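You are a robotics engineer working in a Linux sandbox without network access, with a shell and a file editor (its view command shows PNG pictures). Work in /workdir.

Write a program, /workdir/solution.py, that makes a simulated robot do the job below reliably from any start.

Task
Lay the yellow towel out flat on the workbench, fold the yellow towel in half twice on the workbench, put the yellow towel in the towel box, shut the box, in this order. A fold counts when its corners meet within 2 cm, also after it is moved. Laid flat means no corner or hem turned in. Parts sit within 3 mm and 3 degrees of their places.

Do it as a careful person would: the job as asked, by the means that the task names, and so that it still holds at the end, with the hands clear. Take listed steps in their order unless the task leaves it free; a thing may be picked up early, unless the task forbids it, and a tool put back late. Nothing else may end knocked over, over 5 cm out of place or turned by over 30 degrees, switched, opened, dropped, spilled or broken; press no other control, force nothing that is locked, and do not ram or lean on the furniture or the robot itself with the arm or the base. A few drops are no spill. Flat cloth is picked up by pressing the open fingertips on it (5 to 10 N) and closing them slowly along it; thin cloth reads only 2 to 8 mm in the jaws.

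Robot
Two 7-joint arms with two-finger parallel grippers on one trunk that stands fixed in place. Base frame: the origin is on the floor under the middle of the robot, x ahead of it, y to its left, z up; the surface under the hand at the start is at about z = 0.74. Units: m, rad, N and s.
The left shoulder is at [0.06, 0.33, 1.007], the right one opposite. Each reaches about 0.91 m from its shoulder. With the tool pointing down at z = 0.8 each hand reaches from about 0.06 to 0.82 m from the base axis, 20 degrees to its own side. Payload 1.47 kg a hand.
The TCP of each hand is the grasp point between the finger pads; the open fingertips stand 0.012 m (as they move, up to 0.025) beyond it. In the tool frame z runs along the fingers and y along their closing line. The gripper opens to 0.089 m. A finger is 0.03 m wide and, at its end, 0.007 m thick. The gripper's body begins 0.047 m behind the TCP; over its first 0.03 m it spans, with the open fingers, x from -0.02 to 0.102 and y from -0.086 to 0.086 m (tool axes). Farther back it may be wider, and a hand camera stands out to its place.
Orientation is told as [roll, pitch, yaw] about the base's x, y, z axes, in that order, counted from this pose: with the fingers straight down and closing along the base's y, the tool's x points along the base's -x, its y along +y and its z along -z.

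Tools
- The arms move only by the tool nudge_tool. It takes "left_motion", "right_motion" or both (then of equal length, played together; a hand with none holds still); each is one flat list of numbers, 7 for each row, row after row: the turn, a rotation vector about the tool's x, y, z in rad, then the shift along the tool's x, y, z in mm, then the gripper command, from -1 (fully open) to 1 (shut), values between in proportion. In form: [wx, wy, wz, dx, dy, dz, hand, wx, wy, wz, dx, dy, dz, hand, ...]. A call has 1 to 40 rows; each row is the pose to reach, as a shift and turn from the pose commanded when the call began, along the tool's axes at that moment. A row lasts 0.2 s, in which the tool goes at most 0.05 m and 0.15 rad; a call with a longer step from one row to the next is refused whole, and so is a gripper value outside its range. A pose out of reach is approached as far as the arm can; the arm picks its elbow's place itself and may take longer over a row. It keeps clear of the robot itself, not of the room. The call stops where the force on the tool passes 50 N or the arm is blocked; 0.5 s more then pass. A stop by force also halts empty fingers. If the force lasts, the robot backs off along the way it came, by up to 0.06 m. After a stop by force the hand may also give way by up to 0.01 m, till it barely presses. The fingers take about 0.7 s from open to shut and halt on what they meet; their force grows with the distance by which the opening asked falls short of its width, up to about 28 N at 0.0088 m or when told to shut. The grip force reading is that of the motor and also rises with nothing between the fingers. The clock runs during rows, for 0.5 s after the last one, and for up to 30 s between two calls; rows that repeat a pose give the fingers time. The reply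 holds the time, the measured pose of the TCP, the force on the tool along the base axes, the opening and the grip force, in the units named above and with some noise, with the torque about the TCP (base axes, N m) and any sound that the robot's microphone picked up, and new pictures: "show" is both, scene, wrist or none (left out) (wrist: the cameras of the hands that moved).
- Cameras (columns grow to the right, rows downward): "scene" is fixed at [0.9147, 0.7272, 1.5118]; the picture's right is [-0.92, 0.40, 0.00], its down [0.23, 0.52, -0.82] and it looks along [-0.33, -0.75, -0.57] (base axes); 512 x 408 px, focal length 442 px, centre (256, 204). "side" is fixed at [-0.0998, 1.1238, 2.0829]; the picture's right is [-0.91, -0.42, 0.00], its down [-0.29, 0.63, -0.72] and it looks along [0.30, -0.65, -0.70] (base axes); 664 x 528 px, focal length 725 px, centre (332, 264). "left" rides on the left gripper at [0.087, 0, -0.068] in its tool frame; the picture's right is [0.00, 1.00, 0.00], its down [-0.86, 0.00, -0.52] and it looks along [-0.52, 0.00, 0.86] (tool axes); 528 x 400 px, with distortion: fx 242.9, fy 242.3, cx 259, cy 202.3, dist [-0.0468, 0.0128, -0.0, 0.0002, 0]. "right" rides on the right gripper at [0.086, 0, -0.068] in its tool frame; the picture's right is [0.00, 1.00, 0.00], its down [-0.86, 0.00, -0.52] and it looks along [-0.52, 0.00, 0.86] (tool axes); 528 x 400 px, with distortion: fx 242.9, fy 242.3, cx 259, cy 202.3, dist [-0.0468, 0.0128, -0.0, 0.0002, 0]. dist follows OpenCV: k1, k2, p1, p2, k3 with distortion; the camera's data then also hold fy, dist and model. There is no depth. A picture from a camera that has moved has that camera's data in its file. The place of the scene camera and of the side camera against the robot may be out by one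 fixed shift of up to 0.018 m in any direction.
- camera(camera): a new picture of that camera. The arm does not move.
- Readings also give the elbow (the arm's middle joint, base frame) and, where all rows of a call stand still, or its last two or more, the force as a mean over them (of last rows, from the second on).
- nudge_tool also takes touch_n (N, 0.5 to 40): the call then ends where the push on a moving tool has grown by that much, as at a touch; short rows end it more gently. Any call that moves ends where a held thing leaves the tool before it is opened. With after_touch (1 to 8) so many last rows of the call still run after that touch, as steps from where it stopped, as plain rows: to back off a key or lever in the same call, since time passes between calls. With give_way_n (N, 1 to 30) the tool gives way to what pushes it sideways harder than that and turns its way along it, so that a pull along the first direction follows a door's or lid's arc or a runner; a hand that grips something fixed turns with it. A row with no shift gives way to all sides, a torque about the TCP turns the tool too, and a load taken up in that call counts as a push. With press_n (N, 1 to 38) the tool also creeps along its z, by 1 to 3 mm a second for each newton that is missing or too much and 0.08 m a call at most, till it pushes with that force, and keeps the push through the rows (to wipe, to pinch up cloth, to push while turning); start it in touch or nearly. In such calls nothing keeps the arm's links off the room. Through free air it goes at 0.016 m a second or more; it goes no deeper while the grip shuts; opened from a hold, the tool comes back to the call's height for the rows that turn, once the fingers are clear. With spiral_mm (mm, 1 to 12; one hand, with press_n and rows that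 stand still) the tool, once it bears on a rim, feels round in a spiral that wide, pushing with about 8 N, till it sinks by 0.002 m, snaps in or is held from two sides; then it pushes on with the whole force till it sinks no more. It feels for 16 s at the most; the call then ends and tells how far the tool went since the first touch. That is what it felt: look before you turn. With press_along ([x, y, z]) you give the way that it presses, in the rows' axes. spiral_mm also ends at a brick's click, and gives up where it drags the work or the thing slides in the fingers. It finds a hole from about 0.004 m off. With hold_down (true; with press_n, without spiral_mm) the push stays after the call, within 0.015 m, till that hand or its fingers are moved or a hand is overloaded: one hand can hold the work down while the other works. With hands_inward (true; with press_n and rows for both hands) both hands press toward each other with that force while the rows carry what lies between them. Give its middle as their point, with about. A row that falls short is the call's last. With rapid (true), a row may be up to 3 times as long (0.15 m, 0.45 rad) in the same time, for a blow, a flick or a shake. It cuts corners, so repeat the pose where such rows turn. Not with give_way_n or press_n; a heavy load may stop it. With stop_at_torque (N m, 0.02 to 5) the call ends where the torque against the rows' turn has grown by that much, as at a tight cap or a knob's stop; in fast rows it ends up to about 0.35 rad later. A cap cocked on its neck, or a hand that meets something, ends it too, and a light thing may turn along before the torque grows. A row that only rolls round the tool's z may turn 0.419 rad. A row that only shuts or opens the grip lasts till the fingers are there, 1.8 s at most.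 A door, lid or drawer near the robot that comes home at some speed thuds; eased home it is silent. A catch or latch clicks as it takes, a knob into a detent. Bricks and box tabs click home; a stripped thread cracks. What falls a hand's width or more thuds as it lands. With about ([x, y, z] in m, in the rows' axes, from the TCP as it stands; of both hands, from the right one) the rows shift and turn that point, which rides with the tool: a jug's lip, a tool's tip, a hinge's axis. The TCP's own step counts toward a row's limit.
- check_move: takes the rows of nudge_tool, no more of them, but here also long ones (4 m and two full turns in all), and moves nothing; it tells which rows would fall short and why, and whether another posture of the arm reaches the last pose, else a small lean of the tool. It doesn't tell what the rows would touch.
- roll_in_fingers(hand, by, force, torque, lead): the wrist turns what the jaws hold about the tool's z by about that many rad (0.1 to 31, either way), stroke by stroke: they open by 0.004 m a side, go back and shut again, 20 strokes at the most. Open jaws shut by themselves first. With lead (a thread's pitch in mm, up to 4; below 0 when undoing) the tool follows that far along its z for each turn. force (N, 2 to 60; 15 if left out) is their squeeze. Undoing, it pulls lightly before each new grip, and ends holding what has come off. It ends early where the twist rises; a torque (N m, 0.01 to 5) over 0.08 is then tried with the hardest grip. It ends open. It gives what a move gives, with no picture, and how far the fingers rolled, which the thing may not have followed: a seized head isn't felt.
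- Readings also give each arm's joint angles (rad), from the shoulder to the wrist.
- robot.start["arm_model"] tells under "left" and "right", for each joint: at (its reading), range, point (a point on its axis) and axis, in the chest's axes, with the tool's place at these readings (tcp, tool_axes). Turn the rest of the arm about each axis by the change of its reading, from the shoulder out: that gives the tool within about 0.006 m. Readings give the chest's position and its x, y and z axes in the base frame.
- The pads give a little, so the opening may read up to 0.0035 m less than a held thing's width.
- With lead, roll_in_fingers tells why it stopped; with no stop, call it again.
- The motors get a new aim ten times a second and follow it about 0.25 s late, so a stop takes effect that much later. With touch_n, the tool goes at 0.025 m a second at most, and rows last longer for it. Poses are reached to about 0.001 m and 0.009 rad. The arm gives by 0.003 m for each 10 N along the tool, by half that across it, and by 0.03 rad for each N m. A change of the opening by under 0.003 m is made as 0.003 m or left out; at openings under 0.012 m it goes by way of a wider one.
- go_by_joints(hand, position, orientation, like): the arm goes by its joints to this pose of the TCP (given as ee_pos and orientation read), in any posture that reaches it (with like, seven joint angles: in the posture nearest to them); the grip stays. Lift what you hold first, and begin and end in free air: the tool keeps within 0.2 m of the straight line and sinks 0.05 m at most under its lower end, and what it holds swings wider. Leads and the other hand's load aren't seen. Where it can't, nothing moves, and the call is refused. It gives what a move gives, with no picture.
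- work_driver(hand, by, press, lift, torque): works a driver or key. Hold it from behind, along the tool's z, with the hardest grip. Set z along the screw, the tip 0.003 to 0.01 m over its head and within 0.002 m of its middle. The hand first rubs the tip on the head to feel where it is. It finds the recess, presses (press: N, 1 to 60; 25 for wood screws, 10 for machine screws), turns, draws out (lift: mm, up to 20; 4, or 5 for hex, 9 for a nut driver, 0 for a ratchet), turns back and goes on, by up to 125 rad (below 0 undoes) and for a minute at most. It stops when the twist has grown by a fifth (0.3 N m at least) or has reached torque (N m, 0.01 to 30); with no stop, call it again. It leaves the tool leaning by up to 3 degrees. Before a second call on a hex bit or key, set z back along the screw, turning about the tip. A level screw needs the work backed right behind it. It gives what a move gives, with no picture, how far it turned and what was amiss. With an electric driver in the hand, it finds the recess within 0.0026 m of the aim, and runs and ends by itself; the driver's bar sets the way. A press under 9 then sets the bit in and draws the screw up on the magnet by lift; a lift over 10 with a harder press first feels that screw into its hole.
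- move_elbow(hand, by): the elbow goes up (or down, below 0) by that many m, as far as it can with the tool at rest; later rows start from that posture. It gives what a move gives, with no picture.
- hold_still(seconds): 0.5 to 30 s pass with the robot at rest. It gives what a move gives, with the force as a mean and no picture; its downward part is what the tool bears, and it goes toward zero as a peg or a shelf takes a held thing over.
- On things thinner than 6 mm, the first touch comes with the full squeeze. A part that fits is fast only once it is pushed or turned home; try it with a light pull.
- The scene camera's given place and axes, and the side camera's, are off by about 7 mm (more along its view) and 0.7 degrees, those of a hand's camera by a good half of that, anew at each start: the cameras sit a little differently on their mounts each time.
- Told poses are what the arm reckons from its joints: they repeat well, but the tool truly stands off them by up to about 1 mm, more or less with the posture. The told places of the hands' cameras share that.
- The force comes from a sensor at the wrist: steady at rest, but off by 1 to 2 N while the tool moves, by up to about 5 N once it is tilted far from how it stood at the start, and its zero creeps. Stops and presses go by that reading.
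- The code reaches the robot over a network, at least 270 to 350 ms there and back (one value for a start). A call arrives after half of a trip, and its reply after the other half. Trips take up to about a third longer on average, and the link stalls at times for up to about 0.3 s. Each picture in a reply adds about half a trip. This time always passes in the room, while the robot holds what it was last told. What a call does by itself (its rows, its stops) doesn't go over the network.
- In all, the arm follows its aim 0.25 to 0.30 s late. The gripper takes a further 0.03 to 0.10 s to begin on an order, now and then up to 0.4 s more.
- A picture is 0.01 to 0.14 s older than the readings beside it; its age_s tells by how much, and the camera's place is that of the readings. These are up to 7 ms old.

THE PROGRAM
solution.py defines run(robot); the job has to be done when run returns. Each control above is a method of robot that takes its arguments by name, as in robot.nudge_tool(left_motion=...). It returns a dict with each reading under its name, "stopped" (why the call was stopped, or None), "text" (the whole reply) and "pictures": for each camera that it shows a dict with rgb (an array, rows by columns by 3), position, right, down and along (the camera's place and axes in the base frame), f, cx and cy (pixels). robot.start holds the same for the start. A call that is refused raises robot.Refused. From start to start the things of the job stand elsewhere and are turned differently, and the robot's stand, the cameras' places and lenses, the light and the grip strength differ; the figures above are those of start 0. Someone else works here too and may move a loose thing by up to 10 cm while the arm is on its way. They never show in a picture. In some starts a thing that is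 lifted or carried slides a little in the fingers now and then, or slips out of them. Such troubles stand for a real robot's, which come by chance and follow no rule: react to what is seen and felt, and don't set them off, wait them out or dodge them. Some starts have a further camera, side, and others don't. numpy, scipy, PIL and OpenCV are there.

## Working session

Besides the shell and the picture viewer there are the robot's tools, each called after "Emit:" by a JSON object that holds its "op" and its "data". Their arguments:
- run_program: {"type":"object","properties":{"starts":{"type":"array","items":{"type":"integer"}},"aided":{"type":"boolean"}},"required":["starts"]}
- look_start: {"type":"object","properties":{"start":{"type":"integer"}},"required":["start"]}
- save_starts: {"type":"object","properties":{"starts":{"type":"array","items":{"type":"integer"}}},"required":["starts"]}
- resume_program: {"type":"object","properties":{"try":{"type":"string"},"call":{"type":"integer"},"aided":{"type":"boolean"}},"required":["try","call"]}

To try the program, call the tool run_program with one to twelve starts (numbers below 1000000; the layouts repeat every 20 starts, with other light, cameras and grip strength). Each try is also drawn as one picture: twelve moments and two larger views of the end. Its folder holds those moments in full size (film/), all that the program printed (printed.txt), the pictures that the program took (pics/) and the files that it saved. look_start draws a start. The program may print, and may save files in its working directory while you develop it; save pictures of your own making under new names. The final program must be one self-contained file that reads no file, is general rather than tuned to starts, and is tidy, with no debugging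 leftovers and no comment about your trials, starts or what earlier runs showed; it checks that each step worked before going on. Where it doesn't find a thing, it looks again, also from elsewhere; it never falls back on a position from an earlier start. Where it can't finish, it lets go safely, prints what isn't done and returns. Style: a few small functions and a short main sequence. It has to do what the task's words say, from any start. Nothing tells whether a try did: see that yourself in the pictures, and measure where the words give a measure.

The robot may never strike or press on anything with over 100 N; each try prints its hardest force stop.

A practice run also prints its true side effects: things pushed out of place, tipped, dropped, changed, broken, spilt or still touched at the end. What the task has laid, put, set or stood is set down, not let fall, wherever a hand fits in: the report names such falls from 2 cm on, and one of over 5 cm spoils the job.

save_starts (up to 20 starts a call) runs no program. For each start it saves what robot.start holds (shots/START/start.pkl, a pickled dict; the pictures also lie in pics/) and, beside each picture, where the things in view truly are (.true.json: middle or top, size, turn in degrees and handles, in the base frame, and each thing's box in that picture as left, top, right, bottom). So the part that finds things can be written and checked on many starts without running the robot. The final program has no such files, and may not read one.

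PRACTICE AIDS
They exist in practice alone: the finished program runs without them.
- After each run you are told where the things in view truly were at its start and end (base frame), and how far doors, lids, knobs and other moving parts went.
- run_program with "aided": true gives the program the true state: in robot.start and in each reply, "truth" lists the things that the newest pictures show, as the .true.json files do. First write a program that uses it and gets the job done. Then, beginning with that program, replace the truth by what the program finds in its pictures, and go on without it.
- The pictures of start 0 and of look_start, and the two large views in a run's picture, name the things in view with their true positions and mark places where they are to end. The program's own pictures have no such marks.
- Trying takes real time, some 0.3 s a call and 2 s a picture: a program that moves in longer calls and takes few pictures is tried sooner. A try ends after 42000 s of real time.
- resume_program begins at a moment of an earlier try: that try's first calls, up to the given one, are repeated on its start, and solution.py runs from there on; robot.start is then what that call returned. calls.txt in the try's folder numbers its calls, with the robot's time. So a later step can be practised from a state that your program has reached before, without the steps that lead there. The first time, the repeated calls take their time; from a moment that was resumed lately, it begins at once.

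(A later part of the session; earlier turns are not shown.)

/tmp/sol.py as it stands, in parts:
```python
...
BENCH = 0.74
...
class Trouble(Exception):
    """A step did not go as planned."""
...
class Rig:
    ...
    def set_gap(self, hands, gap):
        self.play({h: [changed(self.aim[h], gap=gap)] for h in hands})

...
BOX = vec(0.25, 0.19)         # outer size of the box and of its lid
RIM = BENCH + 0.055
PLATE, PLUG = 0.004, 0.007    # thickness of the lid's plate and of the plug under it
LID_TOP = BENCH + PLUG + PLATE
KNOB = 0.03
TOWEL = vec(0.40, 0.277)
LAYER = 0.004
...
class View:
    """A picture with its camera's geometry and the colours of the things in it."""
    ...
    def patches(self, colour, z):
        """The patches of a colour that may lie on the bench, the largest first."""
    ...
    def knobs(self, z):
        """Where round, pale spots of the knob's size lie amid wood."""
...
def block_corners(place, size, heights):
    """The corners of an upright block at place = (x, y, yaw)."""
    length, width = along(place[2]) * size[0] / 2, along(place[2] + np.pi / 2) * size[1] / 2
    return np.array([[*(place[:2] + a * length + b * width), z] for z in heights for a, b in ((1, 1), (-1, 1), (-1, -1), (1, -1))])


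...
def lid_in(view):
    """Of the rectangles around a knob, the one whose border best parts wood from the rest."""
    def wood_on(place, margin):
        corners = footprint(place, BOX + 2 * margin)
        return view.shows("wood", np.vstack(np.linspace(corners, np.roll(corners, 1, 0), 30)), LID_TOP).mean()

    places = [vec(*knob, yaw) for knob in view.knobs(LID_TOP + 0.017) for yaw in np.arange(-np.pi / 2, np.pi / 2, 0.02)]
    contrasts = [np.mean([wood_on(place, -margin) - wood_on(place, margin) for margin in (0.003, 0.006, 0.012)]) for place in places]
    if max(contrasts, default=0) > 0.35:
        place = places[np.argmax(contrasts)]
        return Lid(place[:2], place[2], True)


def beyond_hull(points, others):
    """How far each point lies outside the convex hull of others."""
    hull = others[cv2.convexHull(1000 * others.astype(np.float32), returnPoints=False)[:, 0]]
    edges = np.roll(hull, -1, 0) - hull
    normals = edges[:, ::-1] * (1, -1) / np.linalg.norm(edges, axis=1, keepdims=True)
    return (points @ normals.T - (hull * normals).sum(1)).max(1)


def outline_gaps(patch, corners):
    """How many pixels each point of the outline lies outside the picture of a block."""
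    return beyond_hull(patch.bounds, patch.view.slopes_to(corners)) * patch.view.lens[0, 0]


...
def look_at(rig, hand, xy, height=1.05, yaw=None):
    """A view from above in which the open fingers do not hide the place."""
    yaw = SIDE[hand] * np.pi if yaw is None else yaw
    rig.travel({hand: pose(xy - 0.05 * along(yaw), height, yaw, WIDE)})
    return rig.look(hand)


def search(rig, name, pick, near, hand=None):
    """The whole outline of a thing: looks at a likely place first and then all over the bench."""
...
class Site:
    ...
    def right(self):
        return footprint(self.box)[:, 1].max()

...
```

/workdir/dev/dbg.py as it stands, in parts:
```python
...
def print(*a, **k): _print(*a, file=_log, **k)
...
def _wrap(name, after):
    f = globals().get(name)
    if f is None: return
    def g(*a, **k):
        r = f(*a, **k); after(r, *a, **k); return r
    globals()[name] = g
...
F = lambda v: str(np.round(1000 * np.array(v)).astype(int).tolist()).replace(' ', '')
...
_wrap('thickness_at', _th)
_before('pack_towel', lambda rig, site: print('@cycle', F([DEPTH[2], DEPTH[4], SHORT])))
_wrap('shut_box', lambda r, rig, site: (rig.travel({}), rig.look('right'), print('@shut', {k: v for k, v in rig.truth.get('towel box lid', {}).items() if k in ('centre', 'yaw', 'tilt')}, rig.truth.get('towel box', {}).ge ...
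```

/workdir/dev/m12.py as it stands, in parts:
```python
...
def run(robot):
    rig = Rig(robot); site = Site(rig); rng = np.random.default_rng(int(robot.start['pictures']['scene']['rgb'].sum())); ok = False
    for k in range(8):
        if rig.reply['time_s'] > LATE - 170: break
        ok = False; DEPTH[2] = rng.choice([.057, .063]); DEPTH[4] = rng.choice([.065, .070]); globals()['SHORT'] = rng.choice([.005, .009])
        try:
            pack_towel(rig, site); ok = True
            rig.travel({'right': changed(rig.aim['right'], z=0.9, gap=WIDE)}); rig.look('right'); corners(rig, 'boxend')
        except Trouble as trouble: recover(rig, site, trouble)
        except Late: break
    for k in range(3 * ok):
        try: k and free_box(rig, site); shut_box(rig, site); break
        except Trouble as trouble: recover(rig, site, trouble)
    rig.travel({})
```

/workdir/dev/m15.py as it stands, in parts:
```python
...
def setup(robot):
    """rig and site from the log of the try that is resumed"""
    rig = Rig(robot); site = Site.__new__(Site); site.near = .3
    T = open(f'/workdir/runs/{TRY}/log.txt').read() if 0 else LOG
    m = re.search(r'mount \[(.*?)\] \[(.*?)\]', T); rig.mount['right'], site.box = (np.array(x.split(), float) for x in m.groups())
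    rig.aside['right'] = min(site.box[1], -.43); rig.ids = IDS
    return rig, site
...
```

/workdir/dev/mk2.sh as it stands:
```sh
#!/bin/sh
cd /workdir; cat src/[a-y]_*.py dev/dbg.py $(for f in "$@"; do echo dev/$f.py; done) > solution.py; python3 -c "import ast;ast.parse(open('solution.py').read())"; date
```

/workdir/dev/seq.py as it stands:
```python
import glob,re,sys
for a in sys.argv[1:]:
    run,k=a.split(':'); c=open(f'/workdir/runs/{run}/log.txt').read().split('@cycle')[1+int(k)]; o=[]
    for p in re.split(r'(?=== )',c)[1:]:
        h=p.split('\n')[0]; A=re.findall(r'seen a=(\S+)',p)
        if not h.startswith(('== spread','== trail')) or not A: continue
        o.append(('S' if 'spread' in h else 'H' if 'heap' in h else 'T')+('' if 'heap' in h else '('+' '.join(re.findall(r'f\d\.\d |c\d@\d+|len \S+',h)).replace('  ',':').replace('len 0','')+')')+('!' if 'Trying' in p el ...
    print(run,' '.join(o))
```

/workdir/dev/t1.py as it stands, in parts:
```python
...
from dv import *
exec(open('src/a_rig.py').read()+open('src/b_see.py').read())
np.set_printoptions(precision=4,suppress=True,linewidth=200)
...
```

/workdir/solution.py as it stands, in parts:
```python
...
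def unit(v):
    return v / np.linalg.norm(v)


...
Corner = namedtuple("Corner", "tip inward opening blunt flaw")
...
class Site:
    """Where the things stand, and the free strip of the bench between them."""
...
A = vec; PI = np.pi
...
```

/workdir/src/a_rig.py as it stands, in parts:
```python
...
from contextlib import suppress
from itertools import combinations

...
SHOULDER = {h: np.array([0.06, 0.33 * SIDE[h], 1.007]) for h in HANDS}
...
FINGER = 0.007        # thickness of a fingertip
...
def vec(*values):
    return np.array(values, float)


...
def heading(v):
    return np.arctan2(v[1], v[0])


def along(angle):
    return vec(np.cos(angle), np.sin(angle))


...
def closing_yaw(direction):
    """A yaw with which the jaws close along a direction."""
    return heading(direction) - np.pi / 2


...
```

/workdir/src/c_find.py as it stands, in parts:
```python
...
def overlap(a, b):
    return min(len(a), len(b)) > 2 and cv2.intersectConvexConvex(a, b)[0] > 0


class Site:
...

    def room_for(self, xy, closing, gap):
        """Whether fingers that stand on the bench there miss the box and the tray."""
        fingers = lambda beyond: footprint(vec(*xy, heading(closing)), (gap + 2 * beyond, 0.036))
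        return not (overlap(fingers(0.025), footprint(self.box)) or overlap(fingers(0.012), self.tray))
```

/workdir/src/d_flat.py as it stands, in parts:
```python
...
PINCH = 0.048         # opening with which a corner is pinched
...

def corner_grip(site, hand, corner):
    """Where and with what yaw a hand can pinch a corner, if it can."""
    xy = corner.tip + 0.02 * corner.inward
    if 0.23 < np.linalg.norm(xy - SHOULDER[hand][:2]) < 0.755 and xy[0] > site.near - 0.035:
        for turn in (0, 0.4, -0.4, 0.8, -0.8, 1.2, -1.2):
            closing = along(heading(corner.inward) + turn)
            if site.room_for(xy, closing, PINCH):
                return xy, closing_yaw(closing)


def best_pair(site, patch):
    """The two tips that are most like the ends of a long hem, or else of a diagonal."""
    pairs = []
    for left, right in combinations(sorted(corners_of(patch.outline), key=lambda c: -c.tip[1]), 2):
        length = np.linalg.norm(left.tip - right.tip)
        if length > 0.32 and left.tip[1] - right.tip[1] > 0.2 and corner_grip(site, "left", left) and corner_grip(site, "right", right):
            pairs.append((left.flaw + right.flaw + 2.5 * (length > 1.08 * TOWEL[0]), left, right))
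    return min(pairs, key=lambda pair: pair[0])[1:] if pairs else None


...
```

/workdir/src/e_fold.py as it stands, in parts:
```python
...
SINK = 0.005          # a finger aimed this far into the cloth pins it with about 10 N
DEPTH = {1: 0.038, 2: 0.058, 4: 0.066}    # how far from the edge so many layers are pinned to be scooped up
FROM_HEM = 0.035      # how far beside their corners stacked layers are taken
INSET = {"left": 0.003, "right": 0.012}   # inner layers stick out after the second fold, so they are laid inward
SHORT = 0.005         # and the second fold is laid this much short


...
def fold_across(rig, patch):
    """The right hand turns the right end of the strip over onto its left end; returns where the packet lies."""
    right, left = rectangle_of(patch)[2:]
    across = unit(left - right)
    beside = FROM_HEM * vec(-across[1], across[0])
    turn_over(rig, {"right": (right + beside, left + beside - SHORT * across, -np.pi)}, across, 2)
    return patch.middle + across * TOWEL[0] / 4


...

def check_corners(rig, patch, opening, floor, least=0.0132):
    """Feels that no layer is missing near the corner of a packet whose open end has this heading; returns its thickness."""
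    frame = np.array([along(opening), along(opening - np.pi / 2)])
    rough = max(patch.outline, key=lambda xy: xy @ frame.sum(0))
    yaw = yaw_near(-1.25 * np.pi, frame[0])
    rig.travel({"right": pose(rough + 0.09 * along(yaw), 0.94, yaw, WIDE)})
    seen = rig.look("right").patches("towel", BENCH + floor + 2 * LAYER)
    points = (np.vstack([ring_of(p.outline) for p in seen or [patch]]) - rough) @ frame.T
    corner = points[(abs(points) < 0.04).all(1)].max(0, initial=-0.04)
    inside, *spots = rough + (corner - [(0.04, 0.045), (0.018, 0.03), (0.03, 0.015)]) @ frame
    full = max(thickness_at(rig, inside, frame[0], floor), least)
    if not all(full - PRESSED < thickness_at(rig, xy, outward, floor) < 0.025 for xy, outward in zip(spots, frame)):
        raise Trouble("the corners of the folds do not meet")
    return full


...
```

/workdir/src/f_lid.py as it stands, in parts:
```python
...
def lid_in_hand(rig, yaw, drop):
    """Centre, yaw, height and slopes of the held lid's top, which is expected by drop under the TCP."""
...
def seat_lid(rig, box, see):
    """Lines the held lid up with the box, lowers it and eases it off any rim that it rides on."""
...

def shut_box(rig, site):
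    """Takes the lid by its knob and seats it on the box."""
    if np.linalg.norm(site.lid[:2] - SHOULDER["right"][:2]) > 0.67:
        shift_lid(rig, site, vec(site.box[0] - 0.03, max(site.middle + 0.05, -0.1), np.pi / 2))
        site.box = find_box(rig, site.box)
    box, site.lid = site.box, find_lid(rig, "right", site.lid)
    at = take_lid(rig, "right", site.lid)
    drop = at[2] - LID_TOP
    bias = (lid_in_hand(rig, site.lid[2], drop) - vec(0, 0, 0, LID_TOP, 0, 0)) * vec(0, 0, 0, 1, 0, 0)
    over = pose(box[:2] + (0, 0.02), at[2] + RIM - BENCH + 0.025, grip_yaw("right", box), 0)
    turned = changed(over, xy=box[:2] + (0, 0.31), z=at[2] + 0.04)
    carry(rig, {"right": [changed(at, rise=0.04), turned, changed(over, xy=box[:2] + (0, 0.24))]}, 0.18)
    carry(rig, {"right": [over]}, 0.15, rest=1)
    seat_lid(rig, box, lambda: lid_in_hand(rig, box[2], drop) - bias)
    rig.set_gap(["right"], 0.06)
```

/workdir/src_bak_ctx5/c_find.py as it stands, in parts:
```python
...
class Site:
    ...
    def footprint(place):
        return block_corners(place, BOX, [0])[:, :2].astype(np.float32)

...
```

View /tmp/o.png

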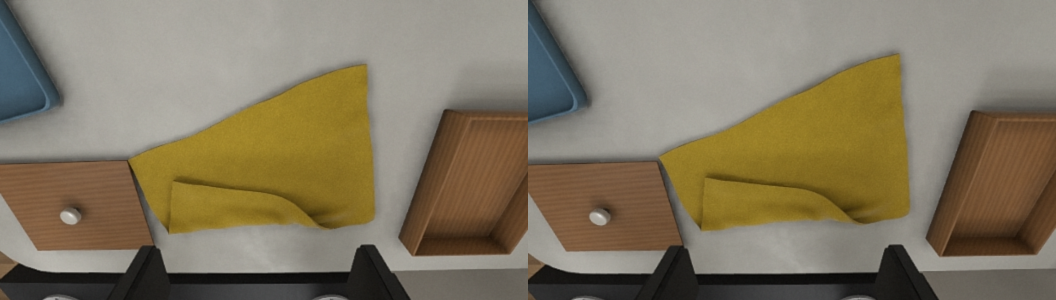

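```bash
cd /workdir; python3 - <<'E'
p='src/e_fold.py'; s=open(p).read()
s=s.replace("left + beside - SHORT * across","left + beside").replace('''SHORT = 0.005         # and the second fold is laid this much short
''','').replace("4: 0.066}","4: 0.069}").replace("least=0.0132","least=0.014")
open(p,'w').write(s)
p='src/c_find.py'; s=open(p).read()
old=s[s.index('    def room_for'):]
new='''    def room_for(self, xy, closing, gap):
        """Whether fingers that stand there miss the box, the tray and the lid's edge."""
        fingers = lambda beyond: footprint(vec(*xy, heading(closing)), (gap + 2 * beyond, 0.036))
        lid = footprint(self.lid)
        on_edge = overlap(fingers(FINGER), lid) and beyond_hull(xy[None], lid)[0] > 0
        return not (on_edge or overlap(fingers(0.025), footprint(self.box)) or overlap(fingers(0.012), self.tray))
'''
s=s.replace(old,new); open(p,'w').write(s)
p='src/d_flat.py'; s=open(p).read()
old=s[s.index('def corner_grip'):s.index('def best_pair')]
new='''def corner_grip(site, hand, corner):
    """Where and with what yaw a hand can pinch a corner, if it can."""
    for depth, turn in product((0.02, 0.036), (0, 0.4, -0.4, 0.8, -0.8, 1.2, -1.2)):
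        xy, closing = corner.tip + depth * corner.inward, along(heading(corner.inward) + turn)
        if 0.23 < np.linalg.norm(xy - SHOULDER[hand][:2]) < 0.755 and xy[0] > site.near - 0.035 and site.room_for(xy, closing, PINCH):
            return xy, closing_yaw(closing)


'''
s=s.replace(old,new); open(p,'w').write(s)
p='src/a_rig.py'; s=open(p).read(); s=s.replace("import combinations","import combinations, product"); open(p,'w').write(s)
p='dev/m12.py'; s=open(p).read()
s=s.replace("DEPTH[2] = rng.choice([.057, .063]); DEPTH[4] = rng.choice([.065, .070]); globals()['SHORT'] = rng.choice([.005, .009])","DEPTH[2] = rng.choice([.055, .058])")
open(p,'w').write(s)
p='dev/dbg.py'; s=open(p).read()
s=s.replace(", SHORT]","]")
open(p,'w').write(s)
E
for r in runs/078_*; do n=$(grep -c @cycle $r/log.txt); for k in $(seq 0 $((n-1))); do python3 dev/seq.py ${r#runs/}:$k | tr '\n' ' ' | sed 's/078_start//; s/f[0-9.]*://g'; echo; done; done | awk 'gsub(/[STH]/,"&")>5'
```

```text
103 H.17 T(c1@117).50 S(c1@1 c3@128 .414).61 S(c0@52 c3@1 .337).90 S(c1@36 c2@2 .366).97 S(c0@2 c3@1 .395).98 
105 H.20 T(c3@107)!.20 T(c0@123).44 S(c2@2 c0@71 .397).56 S(c2@22 c1@1 .399)!.61 S(c2@14 c1@1 .393).96 
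106 H.19 T(c3@117)!.28 T(c1@78)!.29 T(c0@19).48 S(c2@3 c1@63 .373).92 S(c3@2 c0@1 .396).98 
111 H.48 T(c1@19).46 S(c3@120 c1@6 .422).76 S(c3@3 c0@3 .399)!.78 S(c2@137 c0@2 .432).51 S(c3@2 c0@10 .380).98 
111 H.20 T(c3@94).31 S(c1@71 c2@125 .376).50 S(c0@2 c2@3 .389).60 S(c1@1 c3@124 .326).58 S(c0@2 c2@93 .405).62 S(c1@2 c3@144 .390).70 S(c0@2 c3@1 .394).97 S(c1@1 c2@2 .399).97 
80 H.36 T(c0@19).42 S(c2@12 c0@2 .369)!.42 S(c2@8 c0@2 .367)!.37 S(c3@49 c0@43 .340).31 H!.32 H.52 S(c3@2 c0@88 .366)!.53 S(c3@57 c0@89 .398).63 S(c2@4 c1@3 .395).96 
89 H.43 T(c1@19).51 S(c3@88 c0@0 .360).48 S(c3@1 c0@1 .367).59 S(c2@3 c1@1 .357).51 S(c2@51 c1@3 .347).85 S(c3@4 c0@1 .398)!.84 S(c3@4 c0@2 .388).97 
89 H.18 T(c2@139)!.18 T(c1@89).39 S(c3@0 c1@98 .384).59 S(c3@1 c0@0 .328).75 S(c2@104 c0@1 .389).40 S(c2@70 c0@23 .342)!.41 T(c2@55).31 H.20 T(c2@18).44 S(c1@2 c2@55 .395).85 S(c0@1 c3@2 .398).97 
92 H.20 T(c1@115).49 S(c1@130 c3@138 .364).50 S(c1@126 c3@143 .380).51 S(c1@131 c3@140 .398).53 H.41 T(c3@19).64 S(c1@2 c2@1 .394).99 
93 H.28 T(c1@20).49 S(c3@90 c0@1 .336).36 S(c3@91 c0@6 .382).40 S(c3@98 c0@6 .406).41 H.29 S(c0@0 c3@96 .327)!.29 T(c0@19).52 S(c3@133 c0@3 .374).39 S(c2@15 c0@3 .488).57 S(c2@3 c1@2 .369).43 S(c2@18 c1@9 .378).93 S(c3@1 c0@1 .397).96 
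97 H.29 T(c1@19).47 S(c2@13 c1@30 .396).46 S(c3@88 c1@13 .423).62 S(c3@4 c0@4 .393)!.45 S(c2@102 c1@2 .382).77 S(c3@21 c0@2 .404).96 
97 H.25 T(c1@105).39 S(c0@11 c3@135 .387)!.43 S(c1@2 c3@135 .409).46 S(c1@1 c2@2 .354).53 S(c1@2 c3@124 .424).58 S(c0@1 c3@2 .350).97 
98 H.27 T(c0@19).44 S(c2@106 c0@9 .453).43 S(c3@2 c0@23 .394)!.36 S(c3@3 c0@2 .355).80 S(c2@2 c1@2 .389).96 
99 H.18 T(c2@149)!.18 T(c2@7).58 S(c1@102 c3@2 .403).57 S(c0@1 c3@1 .368).74 S(c0@1 c2@93 .375).52 S(c0@7 c3@2 .369).45 S(c0@1 c3@3 .366).48 H.34 T(c0@19).41 S(c2@55 c0@20 .408).75 S(c3@124 c1@2 .430).67 S(c3@1 c0@2 .388)!.67 S(c3@112 c0@1 .420).44 H.30 T(c1@22).51 S(c2@117 c1@9 .407).76 S(c3@2 c0@3 .379)!.75 S(c3@1 c0@2 .382)!.75 S(c3@2 c0@1 .388)!.75 
```

```bash
cd /workdir; python3 - <<'E'
p='src/f_lid.py'; s=open(p).read()
s=s.replace('''def shut_box(rig, site):''','''def is_shut(view, box):
    """Whether the knob stands over the middle of the box and no edge of the lid sticks out."""
    top = RIM + PLATE
    block = block_corners(box, BOX + 0.008, (BENCH, top))
    edges = [outline_gaps(p, block) for p in view.patches("wood", top) if np.linalg.norm(p.middle - box[:2]) < 0.05]
    return any(np.mean(gaps < 0) > 0.95 for gaps in edges[:1]) and any(np.linalg.norm(k - box[:2]) < 0.008 for k in view.knobs(top + KNOB_HEIGHT))


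def shut_box(rig, site):''')
s=s.replace('''    seat_lid(rig, box, lambda: lid_in_hand(rig, box[2], drop) - bias)
    rig.set_gap(["right"], 0.06)
''','''    seat_lid(rig, box, lambda: lid_in_hand(rig, box[2], drop) - bias)
    rig.set_gap(["right"], 0.06)
    if not is_shut(look_at(rig, "right", box[:2], RIM + 0.26, over[3]), box):
        raise Trouble("the lid does not cover the box")
''')
open(p,'w').write(s)
p='src/b_see.py'; s=open(p).read()
s=s.replace("KNOB = 0.03\n","KNOB, KNOB_HEIGHT = 0.03, 0.017\n").replace("LID_TOP + 0.017","LID_TOP + KNOB_HEIGHT")
open(p,'w').write(s)
E
cat >> dev/dbg.py <<'E'
_wrap('is_shut', lambda r, view, box: print('@  is_shut', r, [(round(np.mean(g < 0), 3), round(np.percentile(g, 95), 1)) for g in [outline_gaps(p, block_corners(box, BOX + .008, (BENCH, RIM + PLATE))) for p in view.patches('wood', RIM + PLATE) if np.linalg.norm(p.middle - box[:2]) < .05]], F([k - box[:2] for k in view.knobs(RIM + PLATE + KNOB_HEIGHT)])))
E
cat src/[a-y]_*.py > /tmp/sol.py; cat > /tmp/t2.py <<'E'
import sys,json,glob,re; sys.path.insert(0,'/tmp')
from sol import *
from PIL import Image
def load(p):
    j=json.load(open(p[:-4]+'.json')); j['rgb']=np.array(Image.open(p).convert('RGB')); return j
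for r in sorted(glob.glob('/workdir/runs/078_*')):
    T=open(r+'/log.txt').read()
    if '@shut' not in T: continue
    m=np.array(re.search(r'mount \[(.*?)\]',T)[1].split(),float); box=np.array(re.findall(r'    box \[(.*?)\]',T)[-1].split(),float)
    view=View(load(sorted(glob.glob(r+'/pics/*right.png'))[-1]),m)
    print(r[-8:],is_shut(view,box),[(round(np.mean(g < 0), 3), round(np.percentile(g, 95), 1)) for g in [outline_gaps(p, block_corners(box, BOX + .008, (BENCH, RIM + PLATE))) for p in view.patches('wood', RIM + PLATE) if np.linalg.norm(p.middle - box[:2]) < .05]], [np.round(1000*(k - box[:2]),1) for k in view.knobs(RIM + PLATE + KNOB_HEIGHT)])
E
python3 /tmp/t2.py | sed 's/np.float64//g'
```

```text
start103 True [((1.0), (-3.7))] [array([1.1, 1.2])]
start105 True [((1.0), (-3.8))] [array([-0.5,  0.9])]
start106 True [((1.0), (-3.4))] [array([ 1.3, -1. ])]
start111 True [((1.0), (-3.9))] [array([1.6, 0.1])]
_start80 True [((1.0), (-2.9))] [array([1.9, 2.5])]
_start89 True [((1.0), (-1.7))] [array([-1.1,  3.1])]
_start93 True [((1.0), (-3.5))] [array([-1. ,  0.7])]
_start95 False [] []
_start97 True [((1.0), (-3.6))] [array([1.1, 1. ])]
_start98 True [((1.0), (-3.5))] [array([ 1.9, -0.3])]
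```

```bash
cd /workdir; dev/mk2.sh m12; python3 - <<'E'
import solution as s, numpy as np
site=s.Site.__new__(s.Site); site.near=.3; site.box=s.A(.417,-.535,0); site.lid=s.A(.369,.205,np.pi/2); site.tray=np.zeros((0,2),np.float32)
for tip in ((.45,.075),(.45,.06),(.45,.04),(.42,.12),(.42,.09)):
    print(tip, s.corner_grip(site,'left',s.Corner(s.A(*tip),s.unit(s.A(-.3,-1)),1.5,0,0)))
E
rm -f log.txt
```

```text
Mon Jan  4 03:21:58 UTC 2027
(0.45, 0.075) (array([0.4443, 0.0558]), np.float64(-4.63304944806766))
(0.45, 0.06) (array([0.4443, 0.0408]), np.float64(-3.4330494480676603))
(0.45, 0.04) (array([0.4443, 0.0208]), np.float64(-3.4330494480676603))
(0.42, 0.12) (array([0.4143, 0.1008]), np.float64(-3.4330494480676603))
(0.42, 0.09) (array([0.4097, 0.0555]), np.float64(-3.4330494480676603))
```

Emit:
{"op": "run_program", "data": {"starts": [81,86,88,89,92,94,95,98,99,102,109,110], "aided": true}}

```text
start 81: the program ran to its end; ended at 1257 s after 478 calls; force stops 0; side effects: none; picture: runs/079_start81/film.png
truly, at the start (base frame, m): yellow towel middle [0.69, 0.242, 0.762], its own corners [[0.717, 0.187, 0.76], [0.795, 0.307, 0.796], [0.594, 0.331, 0.776], [0.592, 0.151, 0.747]], 33% lying open; workbench top [0.597, -0.195, 0.74], turned -90.0 degrees; towel box top [0.417, -0.535, 0.745], turned -90.0 degrees; towel box lid middle [0.366, 0.204, 0.757], turned 8.0 degrees; towel box middle [0.417, -0.535, 0.767], turned -90.0 degrees; drip tray middle [0.69, 0.238, 0.754], turned -90.0 degrees
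truly, at the end (base frame, m): yellow towel middle [0.408, -0.534, 0.757], its own corners [[0.5, -0.6, 0.748], [0.511, -0.594, 0.748], [0.508, -0.595, 0.758], [0.503, -0.585, 0.771]], 26% lying open; workbench top [0.597, -0.195, 0.74], turned -90.0 degrees; towel box top [0.417, -0.535, 0.745], turned -90.0 degrees; towel box lid middle [0.418, -0.536, 0.805], turned -90.0 degrees; towel box middle [0.417, -0.535, 0.767], turned -90.0 degrees

start 86: the program ran to its end; ended at 1171 s after 442 calls; force stops 0; side effects: none; picture: runs/079_start86/film.png
truly, at the start (base frame, m): yellow towel middle [0.733, 0.271, 0.762], its own corners [[0.734, 0.21, 0.76], [0.856, 0.287, 0.796], [0.683, 0.392, 0.776], [0.606, 0.23, 0.747]], 32% lying open; workbench top [0.647, -0.145, 0.74], turned -90.0 degrees; towel box top [0.467, -0.485, 0.745], turned -90.0 degrees; towel box lid middle [0.395, 0.24, 0.757], turned -172.0 degrees
truly, at the end (base frame, m): yellow towel middle [0.402, -0.213, 0.758], its own corners [[0.28, -0.157, 0.743], [0.457, -0.222, 0.742], [0.3, -0.141, 0.766], [0.308, -0.142, 0.748]], 29% lying open; workbench top [0.647, -0.145, 0.74], turned -90.0 degrees; towel box top [0.467, -0.485, 0.745], turned -90.0 degrees; towel box lid middle [0.394, 0.257, 0.757], turned 179.0 degrees; towel box middle [0.467, -0.485, 0.767], turned -90.0 degrees

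start 88: the program ran to its end; ended at 1186 s after 461 calls; force stops 0; side effects: none; picture: runs/079_start88/film.png
truly, at the start (base frame, m): yellow towel middle [0.658, 0.233, 0.762], its own corners [[0.687, 0.18, 0.76], [0.759, 0.304, 0.796], [0.557, 0.317, 0.776], [0.564, 0.138, 0.747]], 32% lying open; workbench top [0.597, -0.195, 0.74], turned -90.0 degrees; towel box top [0.417, -0.535, 0.745], turned -90.0 degrees; towel box lid middle [0.379, 0.177, 0.757], turned -2.0 degrees; towel box middle [0.417, -0.535, 0.767], turned -90.0 degrees; drip tray middle [0.658, 0.23, 0.754], turned -87.0 degrees
truly, at the end (base frame, m): yellow towel middle [0.404, -0.524, 0.761], its own corners [[0.433, -0.45, 0.762], [0.503, -0.591, 0.748], [0.516, -0.598, 0.75], [0.499, -0.607, 0.757]], 27% lying open; workbench top [0.597, -0.195, 0.74], turned -90.0 degrees; towel box lid middle [0.417, -0.536, 0.805], turned 90.0 degrees; towel box middle [0.417, -0.535, 0.767], turned -90.0 degrees

start 89: the program ran to its end; ended at 1136 s after 421 calls; force stops 0; side effects: none; picture: runs/079_start89/film.png
truly, at the start (base frame, m): yellow towel middle [0.571, 0.186, 0.762], its own corners [[0.602, 0.134, 0.76], [0.67, 0.261, 0.796], [0.468, 0.267, 0.776], [0.481, 0.088, 0.747]], 33% lying open; workbench top [0.597, -0.195, 0.74], turned -90.0 degrees; towel box top [0.417, -0.535, 0.745], turned -90.0 degrees; towel box lid middle [0.344, 0.198, 0.757], turned 0.0 degrees; drip tray middle [0.571, 0.183, 0.754], turned -86.0 degrees; towel box middle [0.417, -0.535, 0.767], turned -90.0 degrees
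truly, at the end (base frame, m): yellow towel middle [0.411, -0.529, 0.758], its own corners [[0.5, -0.605, 0.749], [0.501, -0.587, 0.748], [0.494, -0.605, 0.766], [0.513, -0.594, 0.758]], 28% lying open; workbench top [0.597, -0.195, 0.74], turned -90.0 degrees; towel box top [0.417, -0.535, 0.745], turned -90.0 degrees; towel box lid middle [0.417, -0.535, 0.805], turned 90.0 degrees; towel box middle [0.417, -0.535, 0.767], turned -90.0 degrees

start 92: the program ran to its end; ended at 1167 s after 432 calls; force stops 0; side effects: none; picture: runs/079_start92/film.png
truly, at the start (base frame, m): yellow towel middle [0.738, 0.248, 0.762], its own corners [[0.79, 0.215, 0.76], [0.793, 0.359, 0.796], [0.61, 0.273, 0.776], [0.703, 0.119, 0.747]], 33% lying open; workbench top [0.697, -0.145, 0.74], turned -90.0 degrees; towel box top [0.517, -0.485, 0.745], turned -90.0 degrees; towel box lid middle [0.471, 0.198, 0.757], turned -7.0 degrees; drip tray middle [0.74, 0.245, 0.754], turned -59.0 degrees; towel box middle [0.517, -0.485, 0.767], turned -90.0 degrees
truly, at the end (base frame, m): yellow towel middle [0.407, -0.166, 0.756], its own corners [[0.554, -0.009, 0.767], [0.494, -0.11, 0.754], [0.422, -0.279, 0.743], [0.421, -0.267, 0.764]], 34% lying open; workbench top [0.697, -0.145, 0.74], turned -90.0 degrees; towel box top [0.517, -0.485, 0.745], turned -90.0 degrees; towel box lid middle [0.47, 0.257, 0.757], turned 1.0 degrees; towel box middle [0.517, -0.485, 0.767], turned -90.0 degrees

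start 94: the program ran to its end; ended at 1092 s after 407 calls; force stops 0; side effects: none; picture: runs/079_start94/film.png
truly, at the start (base frame, m): yellow towel middle [0.602, 0.137, 0.762], its own corners [[0.633, 0.084, 0.76], [0.702, 0.21, 0.796], [0.5, 0.218, 0.776], [0.511, 0.039, 0.747]], 32% lying open; workbench top [0.647, -0.245, 0.74], turned -90.0 degrees; towel box top [0.467, -0.585, 0.745], turned -90.0 degrees; towel box lid middle [0.377, 0.119, 0.757], turned -2.0 degrees; drip tray middle [0.603, 0.133, 0.754], turned -86.0 degrees
truly, at the end (base frame, m): yellow towel middle [0.416, -0.299, 0.755], its own corners [[0.317, -0.242, 0.743], [0.514, -0.169, 0.743], [0.309, -0.243, 0.752], [0.299, -0.25, 0.748]], 35% lying open; workbench top [0.647, -0.245, 0.74], turned -90.0 degrees; towel box top [0.467, -0.585, 0.745], turned -90.0 degrees; towel box lid middle [0.378, 0.155, 0.757], turned 0.0 degrees; towel box middle [0.467, -0.585, 0.767], turned -90.0 degrees

start 95: the program ran to its end; ended at 1170 s after 445 calls; force stops 0; side effects: none; picture: runs/079_start95/film.png
truly, at the start (base frame, m): yellow towel middle [0.669, 0.32, 0.762], its own corners [[0.697, 0.266, 0.76], [0.773, 0.388, 0.796], [0.572, 0.408, 0.776], [0.573, 0.228, 0.747]], 32% lying open; workbench top [0.697, -0.145, 0.74], turned -90.0 degrees; towel box top [0.517, -0.485, 0.745], turned -90.0 degrees; towel box lid middle [0.423, 0.242, 0.757], turned -7.0 degrees; drip tray middle [0.669, 0.317, 0.754], turned -89.0 degrees; towel box middle [0.517, -0.485, 0.767], turned -90.0 degrees
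truly, at the end (base frame, m): yellow towel middle [0.473, -0.098, 0.743], its own corners [[0.336, 0.102, 0.743], [0.595, 0.104, 0.751], [0.611, -0.292, 0.743], [0.337, -0.286, 0.749]], 100% lying open; workbench top [0.697, -0.145, 0.74], turned -90.0 degrees; towel box top [0.517, -0.485, 0.745], turned -90.0 degrees; towel box lid middle [0.423, 0.256, 0.757], turned 0.0 degrees; towel box middle [0.517, -0.485, 0.767], turned -90.0 degrees

start 98: the program ran to its end; ended at 1055 s after 404 calls; force stops 0; side effects: none; picture: runs/079_start98/film.png
truly, at the start (base frame, m): yellow towel middle [0.695, 0.134, 0.762], its own corners [[0.699, 0.073, 0.76], [0.817, 0.156, 0.796], [0.639, 0.252, 0.776], [0.57, 0.087, 0.747]], 32% lying open; workbench top [0.647, -0.245, 0.74], turned -90.0 degrees; towel box top [0.467, -0.585, 0.745], turned -90.0 degrees; towel box lid middle [0.415, 0.118, 0.757], turned 3.0 degrees; towel box middle [0.467, -0.585, 0.767], turned -90.0 degrees; drip tray middle [0.694, 0.131, 0.754], turned -112.0 degrees
truly, at the end (base frame, m): yellow towel middle [0.459, -0.58, 0.758], its own corners [[0.555, -0.653, 0.768], [0.56, -0.643, 0.758], [0.547, -0.645, 0.754], [0.547, -0.655, 0.748]], 26% lying open; workbench top [0.647, -0.245, 0.74], turned -90.0 degrees; towel box top [0.467, -0.585, 0.745], turned -90.0 degrees; towel box lid middle [0.468, -0.586, 0.805], turned 90.0 degrees; towel box middle [0.467, -0.585, 0.767], turned -90.0 degrees

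start 99: the program ran to its end; ended at 1171 s after 437 calls; force stops 0; side effects: none; picture: runs/079_start99/film.png
truly, at the start (base frame, m): yellow towel middle [0.633, 0.241, 0.762], its own corners [[0.671, 0.193, 0.76], [0.721, 0.328, 0.796], [0.52, 0.307, 0.776], [0.557, 0.132, 0.747]], 32% lying open; workbench top [0.597, -0.195, 0.74], turned -90.0 degrees; towel box top [0.417, -0.535, 0.745], turned -90.0 degrees; towel box lid middle [0.374, 0.197, 0.757], turned -1.0 degrees; drip tray middle [0.634, 0.238, 0.754], turned -78.0 degrees
truly, at the end (base frame, m): yellow towel middle [0.414, -0.184, 0.756], its own corners [[0.536, -0.089, 0.761], [0.461, -0.328, 0.744], [0.435, -0.239, 0.743], [0.559, -0.106, 0.743]], 36% lying open; workbench top [0.597, -0.195, 0.74], turned -90.0 degrees; towel box top [0.417, -0.535, 0.745], turned -90.0 degrees; towel box lid middle [0.378, 0.2, 0.757], turned -1.0 degrees; towel box middle [0.417, -0.535, 0.767], turned -90.0 degrees

start 102: the program ran to its end; ended at 1038 s after 385 calls; force stops 0; side effects: none; picture: runs/079_start102/film.png
truly, at the start (base frame, m): yellow towel middle [0.661, 0.245, 0.762], its own corners [[0.702, 0.2, 0.76], [0.741, 0.339, 0.796], [0.543, 0.301, 0.776], [0.594, 0.129, 0.747]], 32% lying open; workbench top [0.597, -0.195, 0.74], turned -90.0 degrees; towel box top [0.417, -0.535, 0.745], turned -90.0 degrees; towel box lid middle [0.359, 0.148, 0.757], turned -172.0 degrees; drip tray middle [0.662, 0.242, 0.754], turned -73.0 degrees; towel box middle [0.417, -0.535, 0.767], turned -90.0 degrees
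truly, at the end (base frame, m): yellow towel middle [0.399, -0.27, 0.756], its own corners [[0.424, -0.163, 0.747], [0.306, -0.197, 0.744], [0.491, -0.228, 0.743], [0.365, -0.171, 0.743]], 34% lying open; workbench top [0.597, -0.195, 0.74], turned -90.0 degrees; towel box top [0.417, -0.535, 0.745], turned -90.0 degrees; towel box lid middle [0.36, 0.204, 0.757], turned 179.0 degrees; towel box middle [0.417, -0.535, 0.767], turned -90.0 degrees

start 109: the program ran to its end; ended at 1101 s after 398 calls; force stops 0; side effects: drip tray was pushed out of place; picture: runs/079_start109/film.png
truly, at the start (base frame, m): yellow towel middle [0.571, 0.186, 0.762], its own corners [[0.602, 0.134, 0.76], [0.67, 0.261, 0.796], [0.468, 0.267, 0.776], [0.481, 0.088, 0.747]], 33% lying open; workbench top [0.597, -0.195, 0.74], turned -90.0 degrees; towel box top [0.417, -0.535, 0.745], turned -90.0 degrees; towel box lid middle [0.344, 0.198, 0.757], turned 0.0 degrees; drip tray middle [0.571, 0.183, 0.754], turned -86.0 degrees
truly, at the end (base frame, m): yellow towel middle [0.45, -0.317, 0.756], its own corners [[0.323, -0.319, 0.746], [0.549, -0.429, 0.745], [0.48, -0.222, 0.743], [0.335, -0.241, 0.743]], 42% lying open; workbench top [0.597, -0.195, 0.74], turned -90.0 degrees; towel box top [0.422, -0.539, 0.745], turned -90.0 degrees; towel box lid middle [0.344, 0.198, 0.757], turned 0.0 degrees; towel box middle [0.422, -0.539, 0.767], turned -90.0 degrees

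start 110: the program ran to its end; ended at 1172 s after 451 calls; force stops 0; side effects: none; picture: runs/079_start110/film.png
truly, at the start (base frame, m): yellow towel middle [0.705, 0.164, 0.762], its own corners [[0.698, 0.103, 0.76], [0.829, 0.163, 0.796], [0.672, 0.29, 0.776], [0.574, 0.14, 0.747]], 33% lying open; workbench top [0.697, -0.195, 0.74], turned -90.0 degrees; towel box top [0.517, -0.535, 0.745], turned -90.0 degrees; towel box lid middle [0.436, 0.186, 0.757], turned -2.0 degrees; towel box middle [0.517, -0.535, 0.767], turned -90.0 degrees; drip tray middle [0.703, 0.161, 0.754], turned -123.0 degrees
truly, at the end (base frame, m): yellow towel middle [0.411, -0.175, 0.752], its own corners [[0.505, -0.289, 0.743], [0.352, -0.302, 0.796], [0.575, -0.086, 0.743], [0.344, 0.041, 0.762]], 56% lying open; workbench top [0.697, -0.195, 0.74], turned -90.0 degrees; towel box top [0.517, -0.535, 0.745], turned -90.0 degrees; towel box lid middle [0.436, 0.206, 0.757], turned 0.0 degrees; towel box middle [0.517, -0.535, 0.767], turned -90.0 degrees
```

```bash
cd /workdir; python3 dev/cyc.py 079; grep -h is_shut runs/079_*/log.txt | sed 's/np.float64//g'
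```

```text
81 58,69 n12 sh-1,8 j8,8>4,7 F1 -6,-14|7,18 j9>8 F2 -6,-12|-5,-6|-3,-8 13 p15.6(27) p14.4(5) p13.6(7) OK ~13 j19>14 BOX -16,-3|-17,0|-11,2 17 p14.9(33) p14.0(11) p10.5(-3) NO END 15 
81 55,69 n8 sh-7,1 j5,6>5,5 F1 -2,4|10,14 j10>8 F2 -2,5|-2,0|-11,-6 14 p16.0(27) p14.5(5) p14.4(1) OK ~13 j17>13 BOX -6,11|-5,8|-17,4 17 p15.5(26) p13.1(4) p11.8(-6) NO END 15 !?the lid does not sit as it should BOX -6,11|-5,8|-15,3 15 !s SHUT {centre:0.418,-0.536,0.805,yaw:-90.0,tilt:0}0.417,-0.535,0.767t1256.3 
86 55,69 n7 sh0,7 j4,5>4,5 F1 3,-11|5,6 j10>9 F2 5,-10|-2,7|-1,0 18 p15.6(21) p12.9(-1) p14.8(9) NO ~21 j16>12 BOX 7,-8|-2,7|-1,4 17 p15.3(24) p14.0(2) p13.4(5) OK END 19 
86 55,69 n4 sh-14,-2 j5,5>5,5 F1 -2,-1|6,13 j8>8 F2 -2,0|-4,8|-7,-1 9 p15.7(30) p14.5(8) p15.2(6) OK ~8 j17>13 BOX -6,8|-1,10|-2,7 10 p15.7(28) p14.2(6) p13.8(6) OK END 11 
86 55,69 n7 sh2,10 j7,6>4,6 F1 -8,9|4,11 j9>8 F2 -6,8|-8,23|-6,17 24 p15.8(15) p12.3(-7) p14.7(9) NO ~25 j14 !L 
88 58,69 n4 sh-5,5 j4,5>4,5 F1 -2,-8|0,9 j8>8 F2 0,-5|0,3|6,-6 11 p15.6(32) p14.4(10) p13.6(5) OK ~10 j15>13 BOX 0,-3|-1,9|9,1 13 p15.6(28) p13.9(6) p12.9(1) NO END 13 
88 58,69 n4 sh-7,7 j5,5>5,5 F1 -1,-3|-2,9 j12>12 F2 1,-3|-6,19|7,10 23 p14.7(16) p10.8(-6) p12.5(2) NO ~25 j19>14 BOX 3,-6|-7,17|5,10 25 p14.7(15) p10.4(-7) p11.8(0) NO END 28 
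88 55,69 n9 sh-15,3 j4,6>4,6 F1 -3,2|3,16 j9>8 F2 -3,3|-2,19|-6,13 19 p14.3(20) p10.4(-2) p13.2(6) NO ~21 j14>13 BOX 141,69|-3,11 ? p11.2(-43) p9.9(-65) p9.7(-139) NO END ? SHUT {centre:0.417,-0.536,0.805,yaw:90.0,tilt:0}0.417,-0.535,0.767t1185.2 
89 58,69 HTSSSsSHTSSSsSHTSsSSnSnHT?the towel does not come to lie flat
89 55,69 n8s sh10,20 j6,7>6,3 F1 9,-4|2,10 j10>9 F2 13,-4|8,7|15,-14 22 p14.3(18) p11.2(-4) p12.7(-1) NO ~21 j17>12 BOX 18,0|7,11|17,-8 21 p15.3(18) p13.0(-4) p12.4(-3) NO END 22 SHUT {centre:0.417,-0.535,0.805,yaw:90.0,tilt:0}0.417,-0.535,0.767t1135.2 
92 58,69 n12s sh-3,15 j7,5>4,5 F1 11,-14|3,14 j10>8 F2 11,-10|8,0|8,-7 15 p14.6(28) p13.7(6) p12.4(3) OK ~14 j15>12 BOX 7,-2|4,3|10,0 10 p14.2(35) p14.3(13) p13.0(3) OK END 11 
92 55,69 n6 sh-13,-5 j5,4>5,4 F1 1,2|10,7 !W 
92 58,69 HTSnSnSnHTSSSH
94 55,69 n3 sh1,12 j7,7>4,7 F1 0,-13|-2,12 j8>8 F2 -2,-10|-1,9|13,-9 23 p13.4(21) p11.1(-1) p11.7(0) NO ~21 j16>13 BOX -4,-2|1,11|16,-2 20 p14.2(25) p11.9(3) p9.0(-6) NO END 27 
94 58,69 n6 sh-16,-6 j8,6>3,5 F1 0,-9|-5,3 j8>7 F2 -1,-7|8,-5|8,-14 16 p13.9(25) p12.8(3) p12.2(6) OK ~18 j14 !L 
94 58,69 n8 sh4,12 j5,7>5,7 F1 -2,-7|0,5 j11>11 F2 0,-7|-8,15|2,-3 23 p13.2(16) p9.8(-6) p12.2(7) NO ~24 j14 !L 
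95 55,69 k
95 55,69 n3 sh-13,-1 j5,5>5,5 F1 3,2|7,10 j9>8 F2 2,3|-2,3|-10,1 12 p15.1(31) p14.7(9) p13.9(3) OK ~9 j17>13 BOX -4,12|-8,13|-16,12 20 p15.4(25) p14.4(3) p14.2(-1) OK END 20 
95 55,69 n4s sh-6,4 j4,7>4,4 F1 1,-7|-1,11 j9>8 F2 2,-5|1,7|6,-2 12 p15.8(28) p14.5(6) p13.3(3) OK ~12 j16>13 BOX 2,1|-1,12|10,7 12 p15.5(26) p14.7(4) p13.4(2) OK END 15 
95 55,69 n17sss sh3,14 
98 58,69 n7s sh5,11 j4,4>4,4 F1 3,-6|-2,19 j10>8 F2 3,-5|-10,-6|0,-22 22 p15.1(17) p12.1(-5) p12.3(1) NO ~21 j18>14 BOX 3,-2|-10,-3|0,-16 16 p15.0(23) p14.0(1) p12.3(0) NO END 18 
98 58,69 n11s sh10,19 j6,4>4,4 F1 -4,-7|5,13 j13>13 F2 -4,-6|-10,7|-2,0 14 p15.2(26) p13.3(4) p13.0(6) OK ~14 j17>13 BOX -10,-2|-13,11|-3,5 17 p15.3(25) p13.7(3) p12.3(1) NO END 18 SHUT {centre:0.468,-0.586,0.805,yaw:90.0,tilt:0}0.467,-0.585,0.767t1054.5 
99 58,69 n6s sh-16,-5 j6,5>6,5 F1 -4,4|8,17 j8>7 F2 -5,5|2,0|-4,-10 15 p15.7(24) p14.2(2) p14.6(6) OK ~14 j18>13 BOX -14,22|-12,24|-23,24 33 p15.6(14) p13.9(-8) p12.5(-8) NO END 28 
99 55,69 n5 sh-9,2 j6,6>6,5 F1 -2,-3|8,20 j8>8 F2 -2,-3|6,11|2,-8 19 p15.2(15) p9.2(-7) p13.1(6) NO ~17 j17>14 BOX -7,-3|-5,7|0,-13 21 p15.4(14) p10.8(-8) p13.2(6) NO END 21 
99 58,69 HTnTSSSSSSSsHTnT
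102 58,69 n4 sh-6,6 j7,6>7,6 F1 -2,-1|1,11 j9>9 F2 -1,2|6,12|2,1 13 p15.2(29) p13.9(7) p14.0(6) OK ~14 j18>13 BOX -4,10|4,10|-2,7 11 p15.3(29) p14.2(7) p13.9(4) OK END 12 
102 55,69 HTSSSHSSSSSHSSSsSSSSH?the towel does not come to lie flat
109 55,69 n5 sh-6,-4 j7,10>6,10 F1 -2,2|20,27 !W 
109 55,69 n12s sh-17,-3 j6,7>6,6 F1 -4,2|2,19 j9>8 F2 -4,4|5,17|1,-4 21 p14.1(14) p7.8(-8) p12.8(5) NO ~18 j31 !L 
109 58,69 n5 sh-18,-6 j5,7>6,7 F1 -3,1|4,15 j8>8 F2 -3,2|-2,2|-3,-3 5 p14.8(32) p13.9(10) p14.1(7) OK ~5 j39 !L 
110 55,69 n7 sh1,11 j3,4>3,4 F1 1,-6|3,12 j9>8 F2 0,-6|-2,5|-2,-10 15 p15.2(25) p14.5(3) p14.9(9) OK ~14 j16>14 BOX -1,-2|0,7|-2,0 9 p16.0(29) p14.6(7) p14.1(9) OK END 9 
110 55,69 n8s sh-3,12 j7,7>6,6 F1 -2,-6|2,12 j13>9 F2 0,-4|-9,15|-6,1 21 p15.0(20) p13.0(-2) p14.1(5) OK ~21 j17>13 BOX 0,-4|-7,11|0,-1 17 p15.5(23) p13.0(1) p14.0(6) NO END 16 
110 55,69 HTSSSHnHnHnHSS
@  is_shut True [((1.0), (-2.6))] [[0,0]]
@  is_shut True [((1.0), (-3.0))] [[0,0]]
@  is_shut True [((1.0), (-3.3))] [[0,1]]
@  is_shut True [((1.0), (-1.9))] [[1,-1]]
```

```bash
cd /workdir; grep -n "^==\|Trying\|lid \[\|box \[\|@  jaws\|site" runs/079_start109/log.txt | cut -c1-150 | sed -n '1,200p' | grep -v "== spread\|== trail right tip"
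```

```text
1:    box [ 0.419  -0.5338  0.0044] true {'centre': [0.417, -0.535, 0.767], 'yaw': -90.0, 'tilt': 0}
5:    lid [0.3401 0.1972 1.5492] true {'centre': [0.344, 0.198, 0.757], 'yaw': 0.0, 'tilt': 0}
7:    site 0.3 -0.439106 0.07020476 -0.15979526519775392
11:== trail left heap [0.55 0.18] c0@71
62:== fold_lengthwise
66:@  jaws [7,10]
68:@  jaws end [6,10]
77:Trying again: the hems of the first fold do not meet
79:    site 0.3 -0.439106 0.07020476 -0.15979526519775392
83:== trail right heap [ 0.52 -0.15] c2@199
140:== trail right heap [ 0.43 -0.24] c1@67
153:Trying again: stopped in row 4 (right hand): the held thing left the tool; the commanded pose is now the measured one
199:== fold_lengthwise
201:@  jaws [6,7]
203:@  jaws end [6,6]
211:== fold_across
213:@  jaws [9]
215:@  jaws end [8]
231:    box [ 0.4172 -0.5348  0.0063] true {'centre': [0.417, -0.535, 0.767], 'yaw': -90.0, 'tilt': 0}
237:== stow
239:@  jaws [31]
244:Trying again: a layer of the packet slipped from the fingers
246:    site 0.3 -0.43904302 0.07020476 -0.15979523539543153
250:== trail right heap [ 0.44 -0.27] c0@16
257:    box [ 0.4214 -0.5391  0.008 ] true {'centre': [0.422, -0.539, 0.767], 'yaw': -90.0, 'tilt': 0}
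258:    lid [0.34   0.1982 1.5492] true {'centre': [0.344, 0.198, 0.757], 'yaw': 0.0, 'tilt': 0}
259:    site 0.3 -0.44313577 0.01950783 -0.19313576817512512
307:== fold_lengthwise
309:@  jaws [5,7]
311:@  jaws end [6,7]
319:== fold_across
321:@  jaws [8]
323:@  jaws end [8]
339:    box [ 0.4215 -0.5389  0.0056] true {'centre': [0.422, -0.539, 0.767], 'yaw': -90.0, 'tilt': 0}
345:== stow
347:@  jaws [39]
352:Trying again: a layer of the packet slipped from the fingers
```

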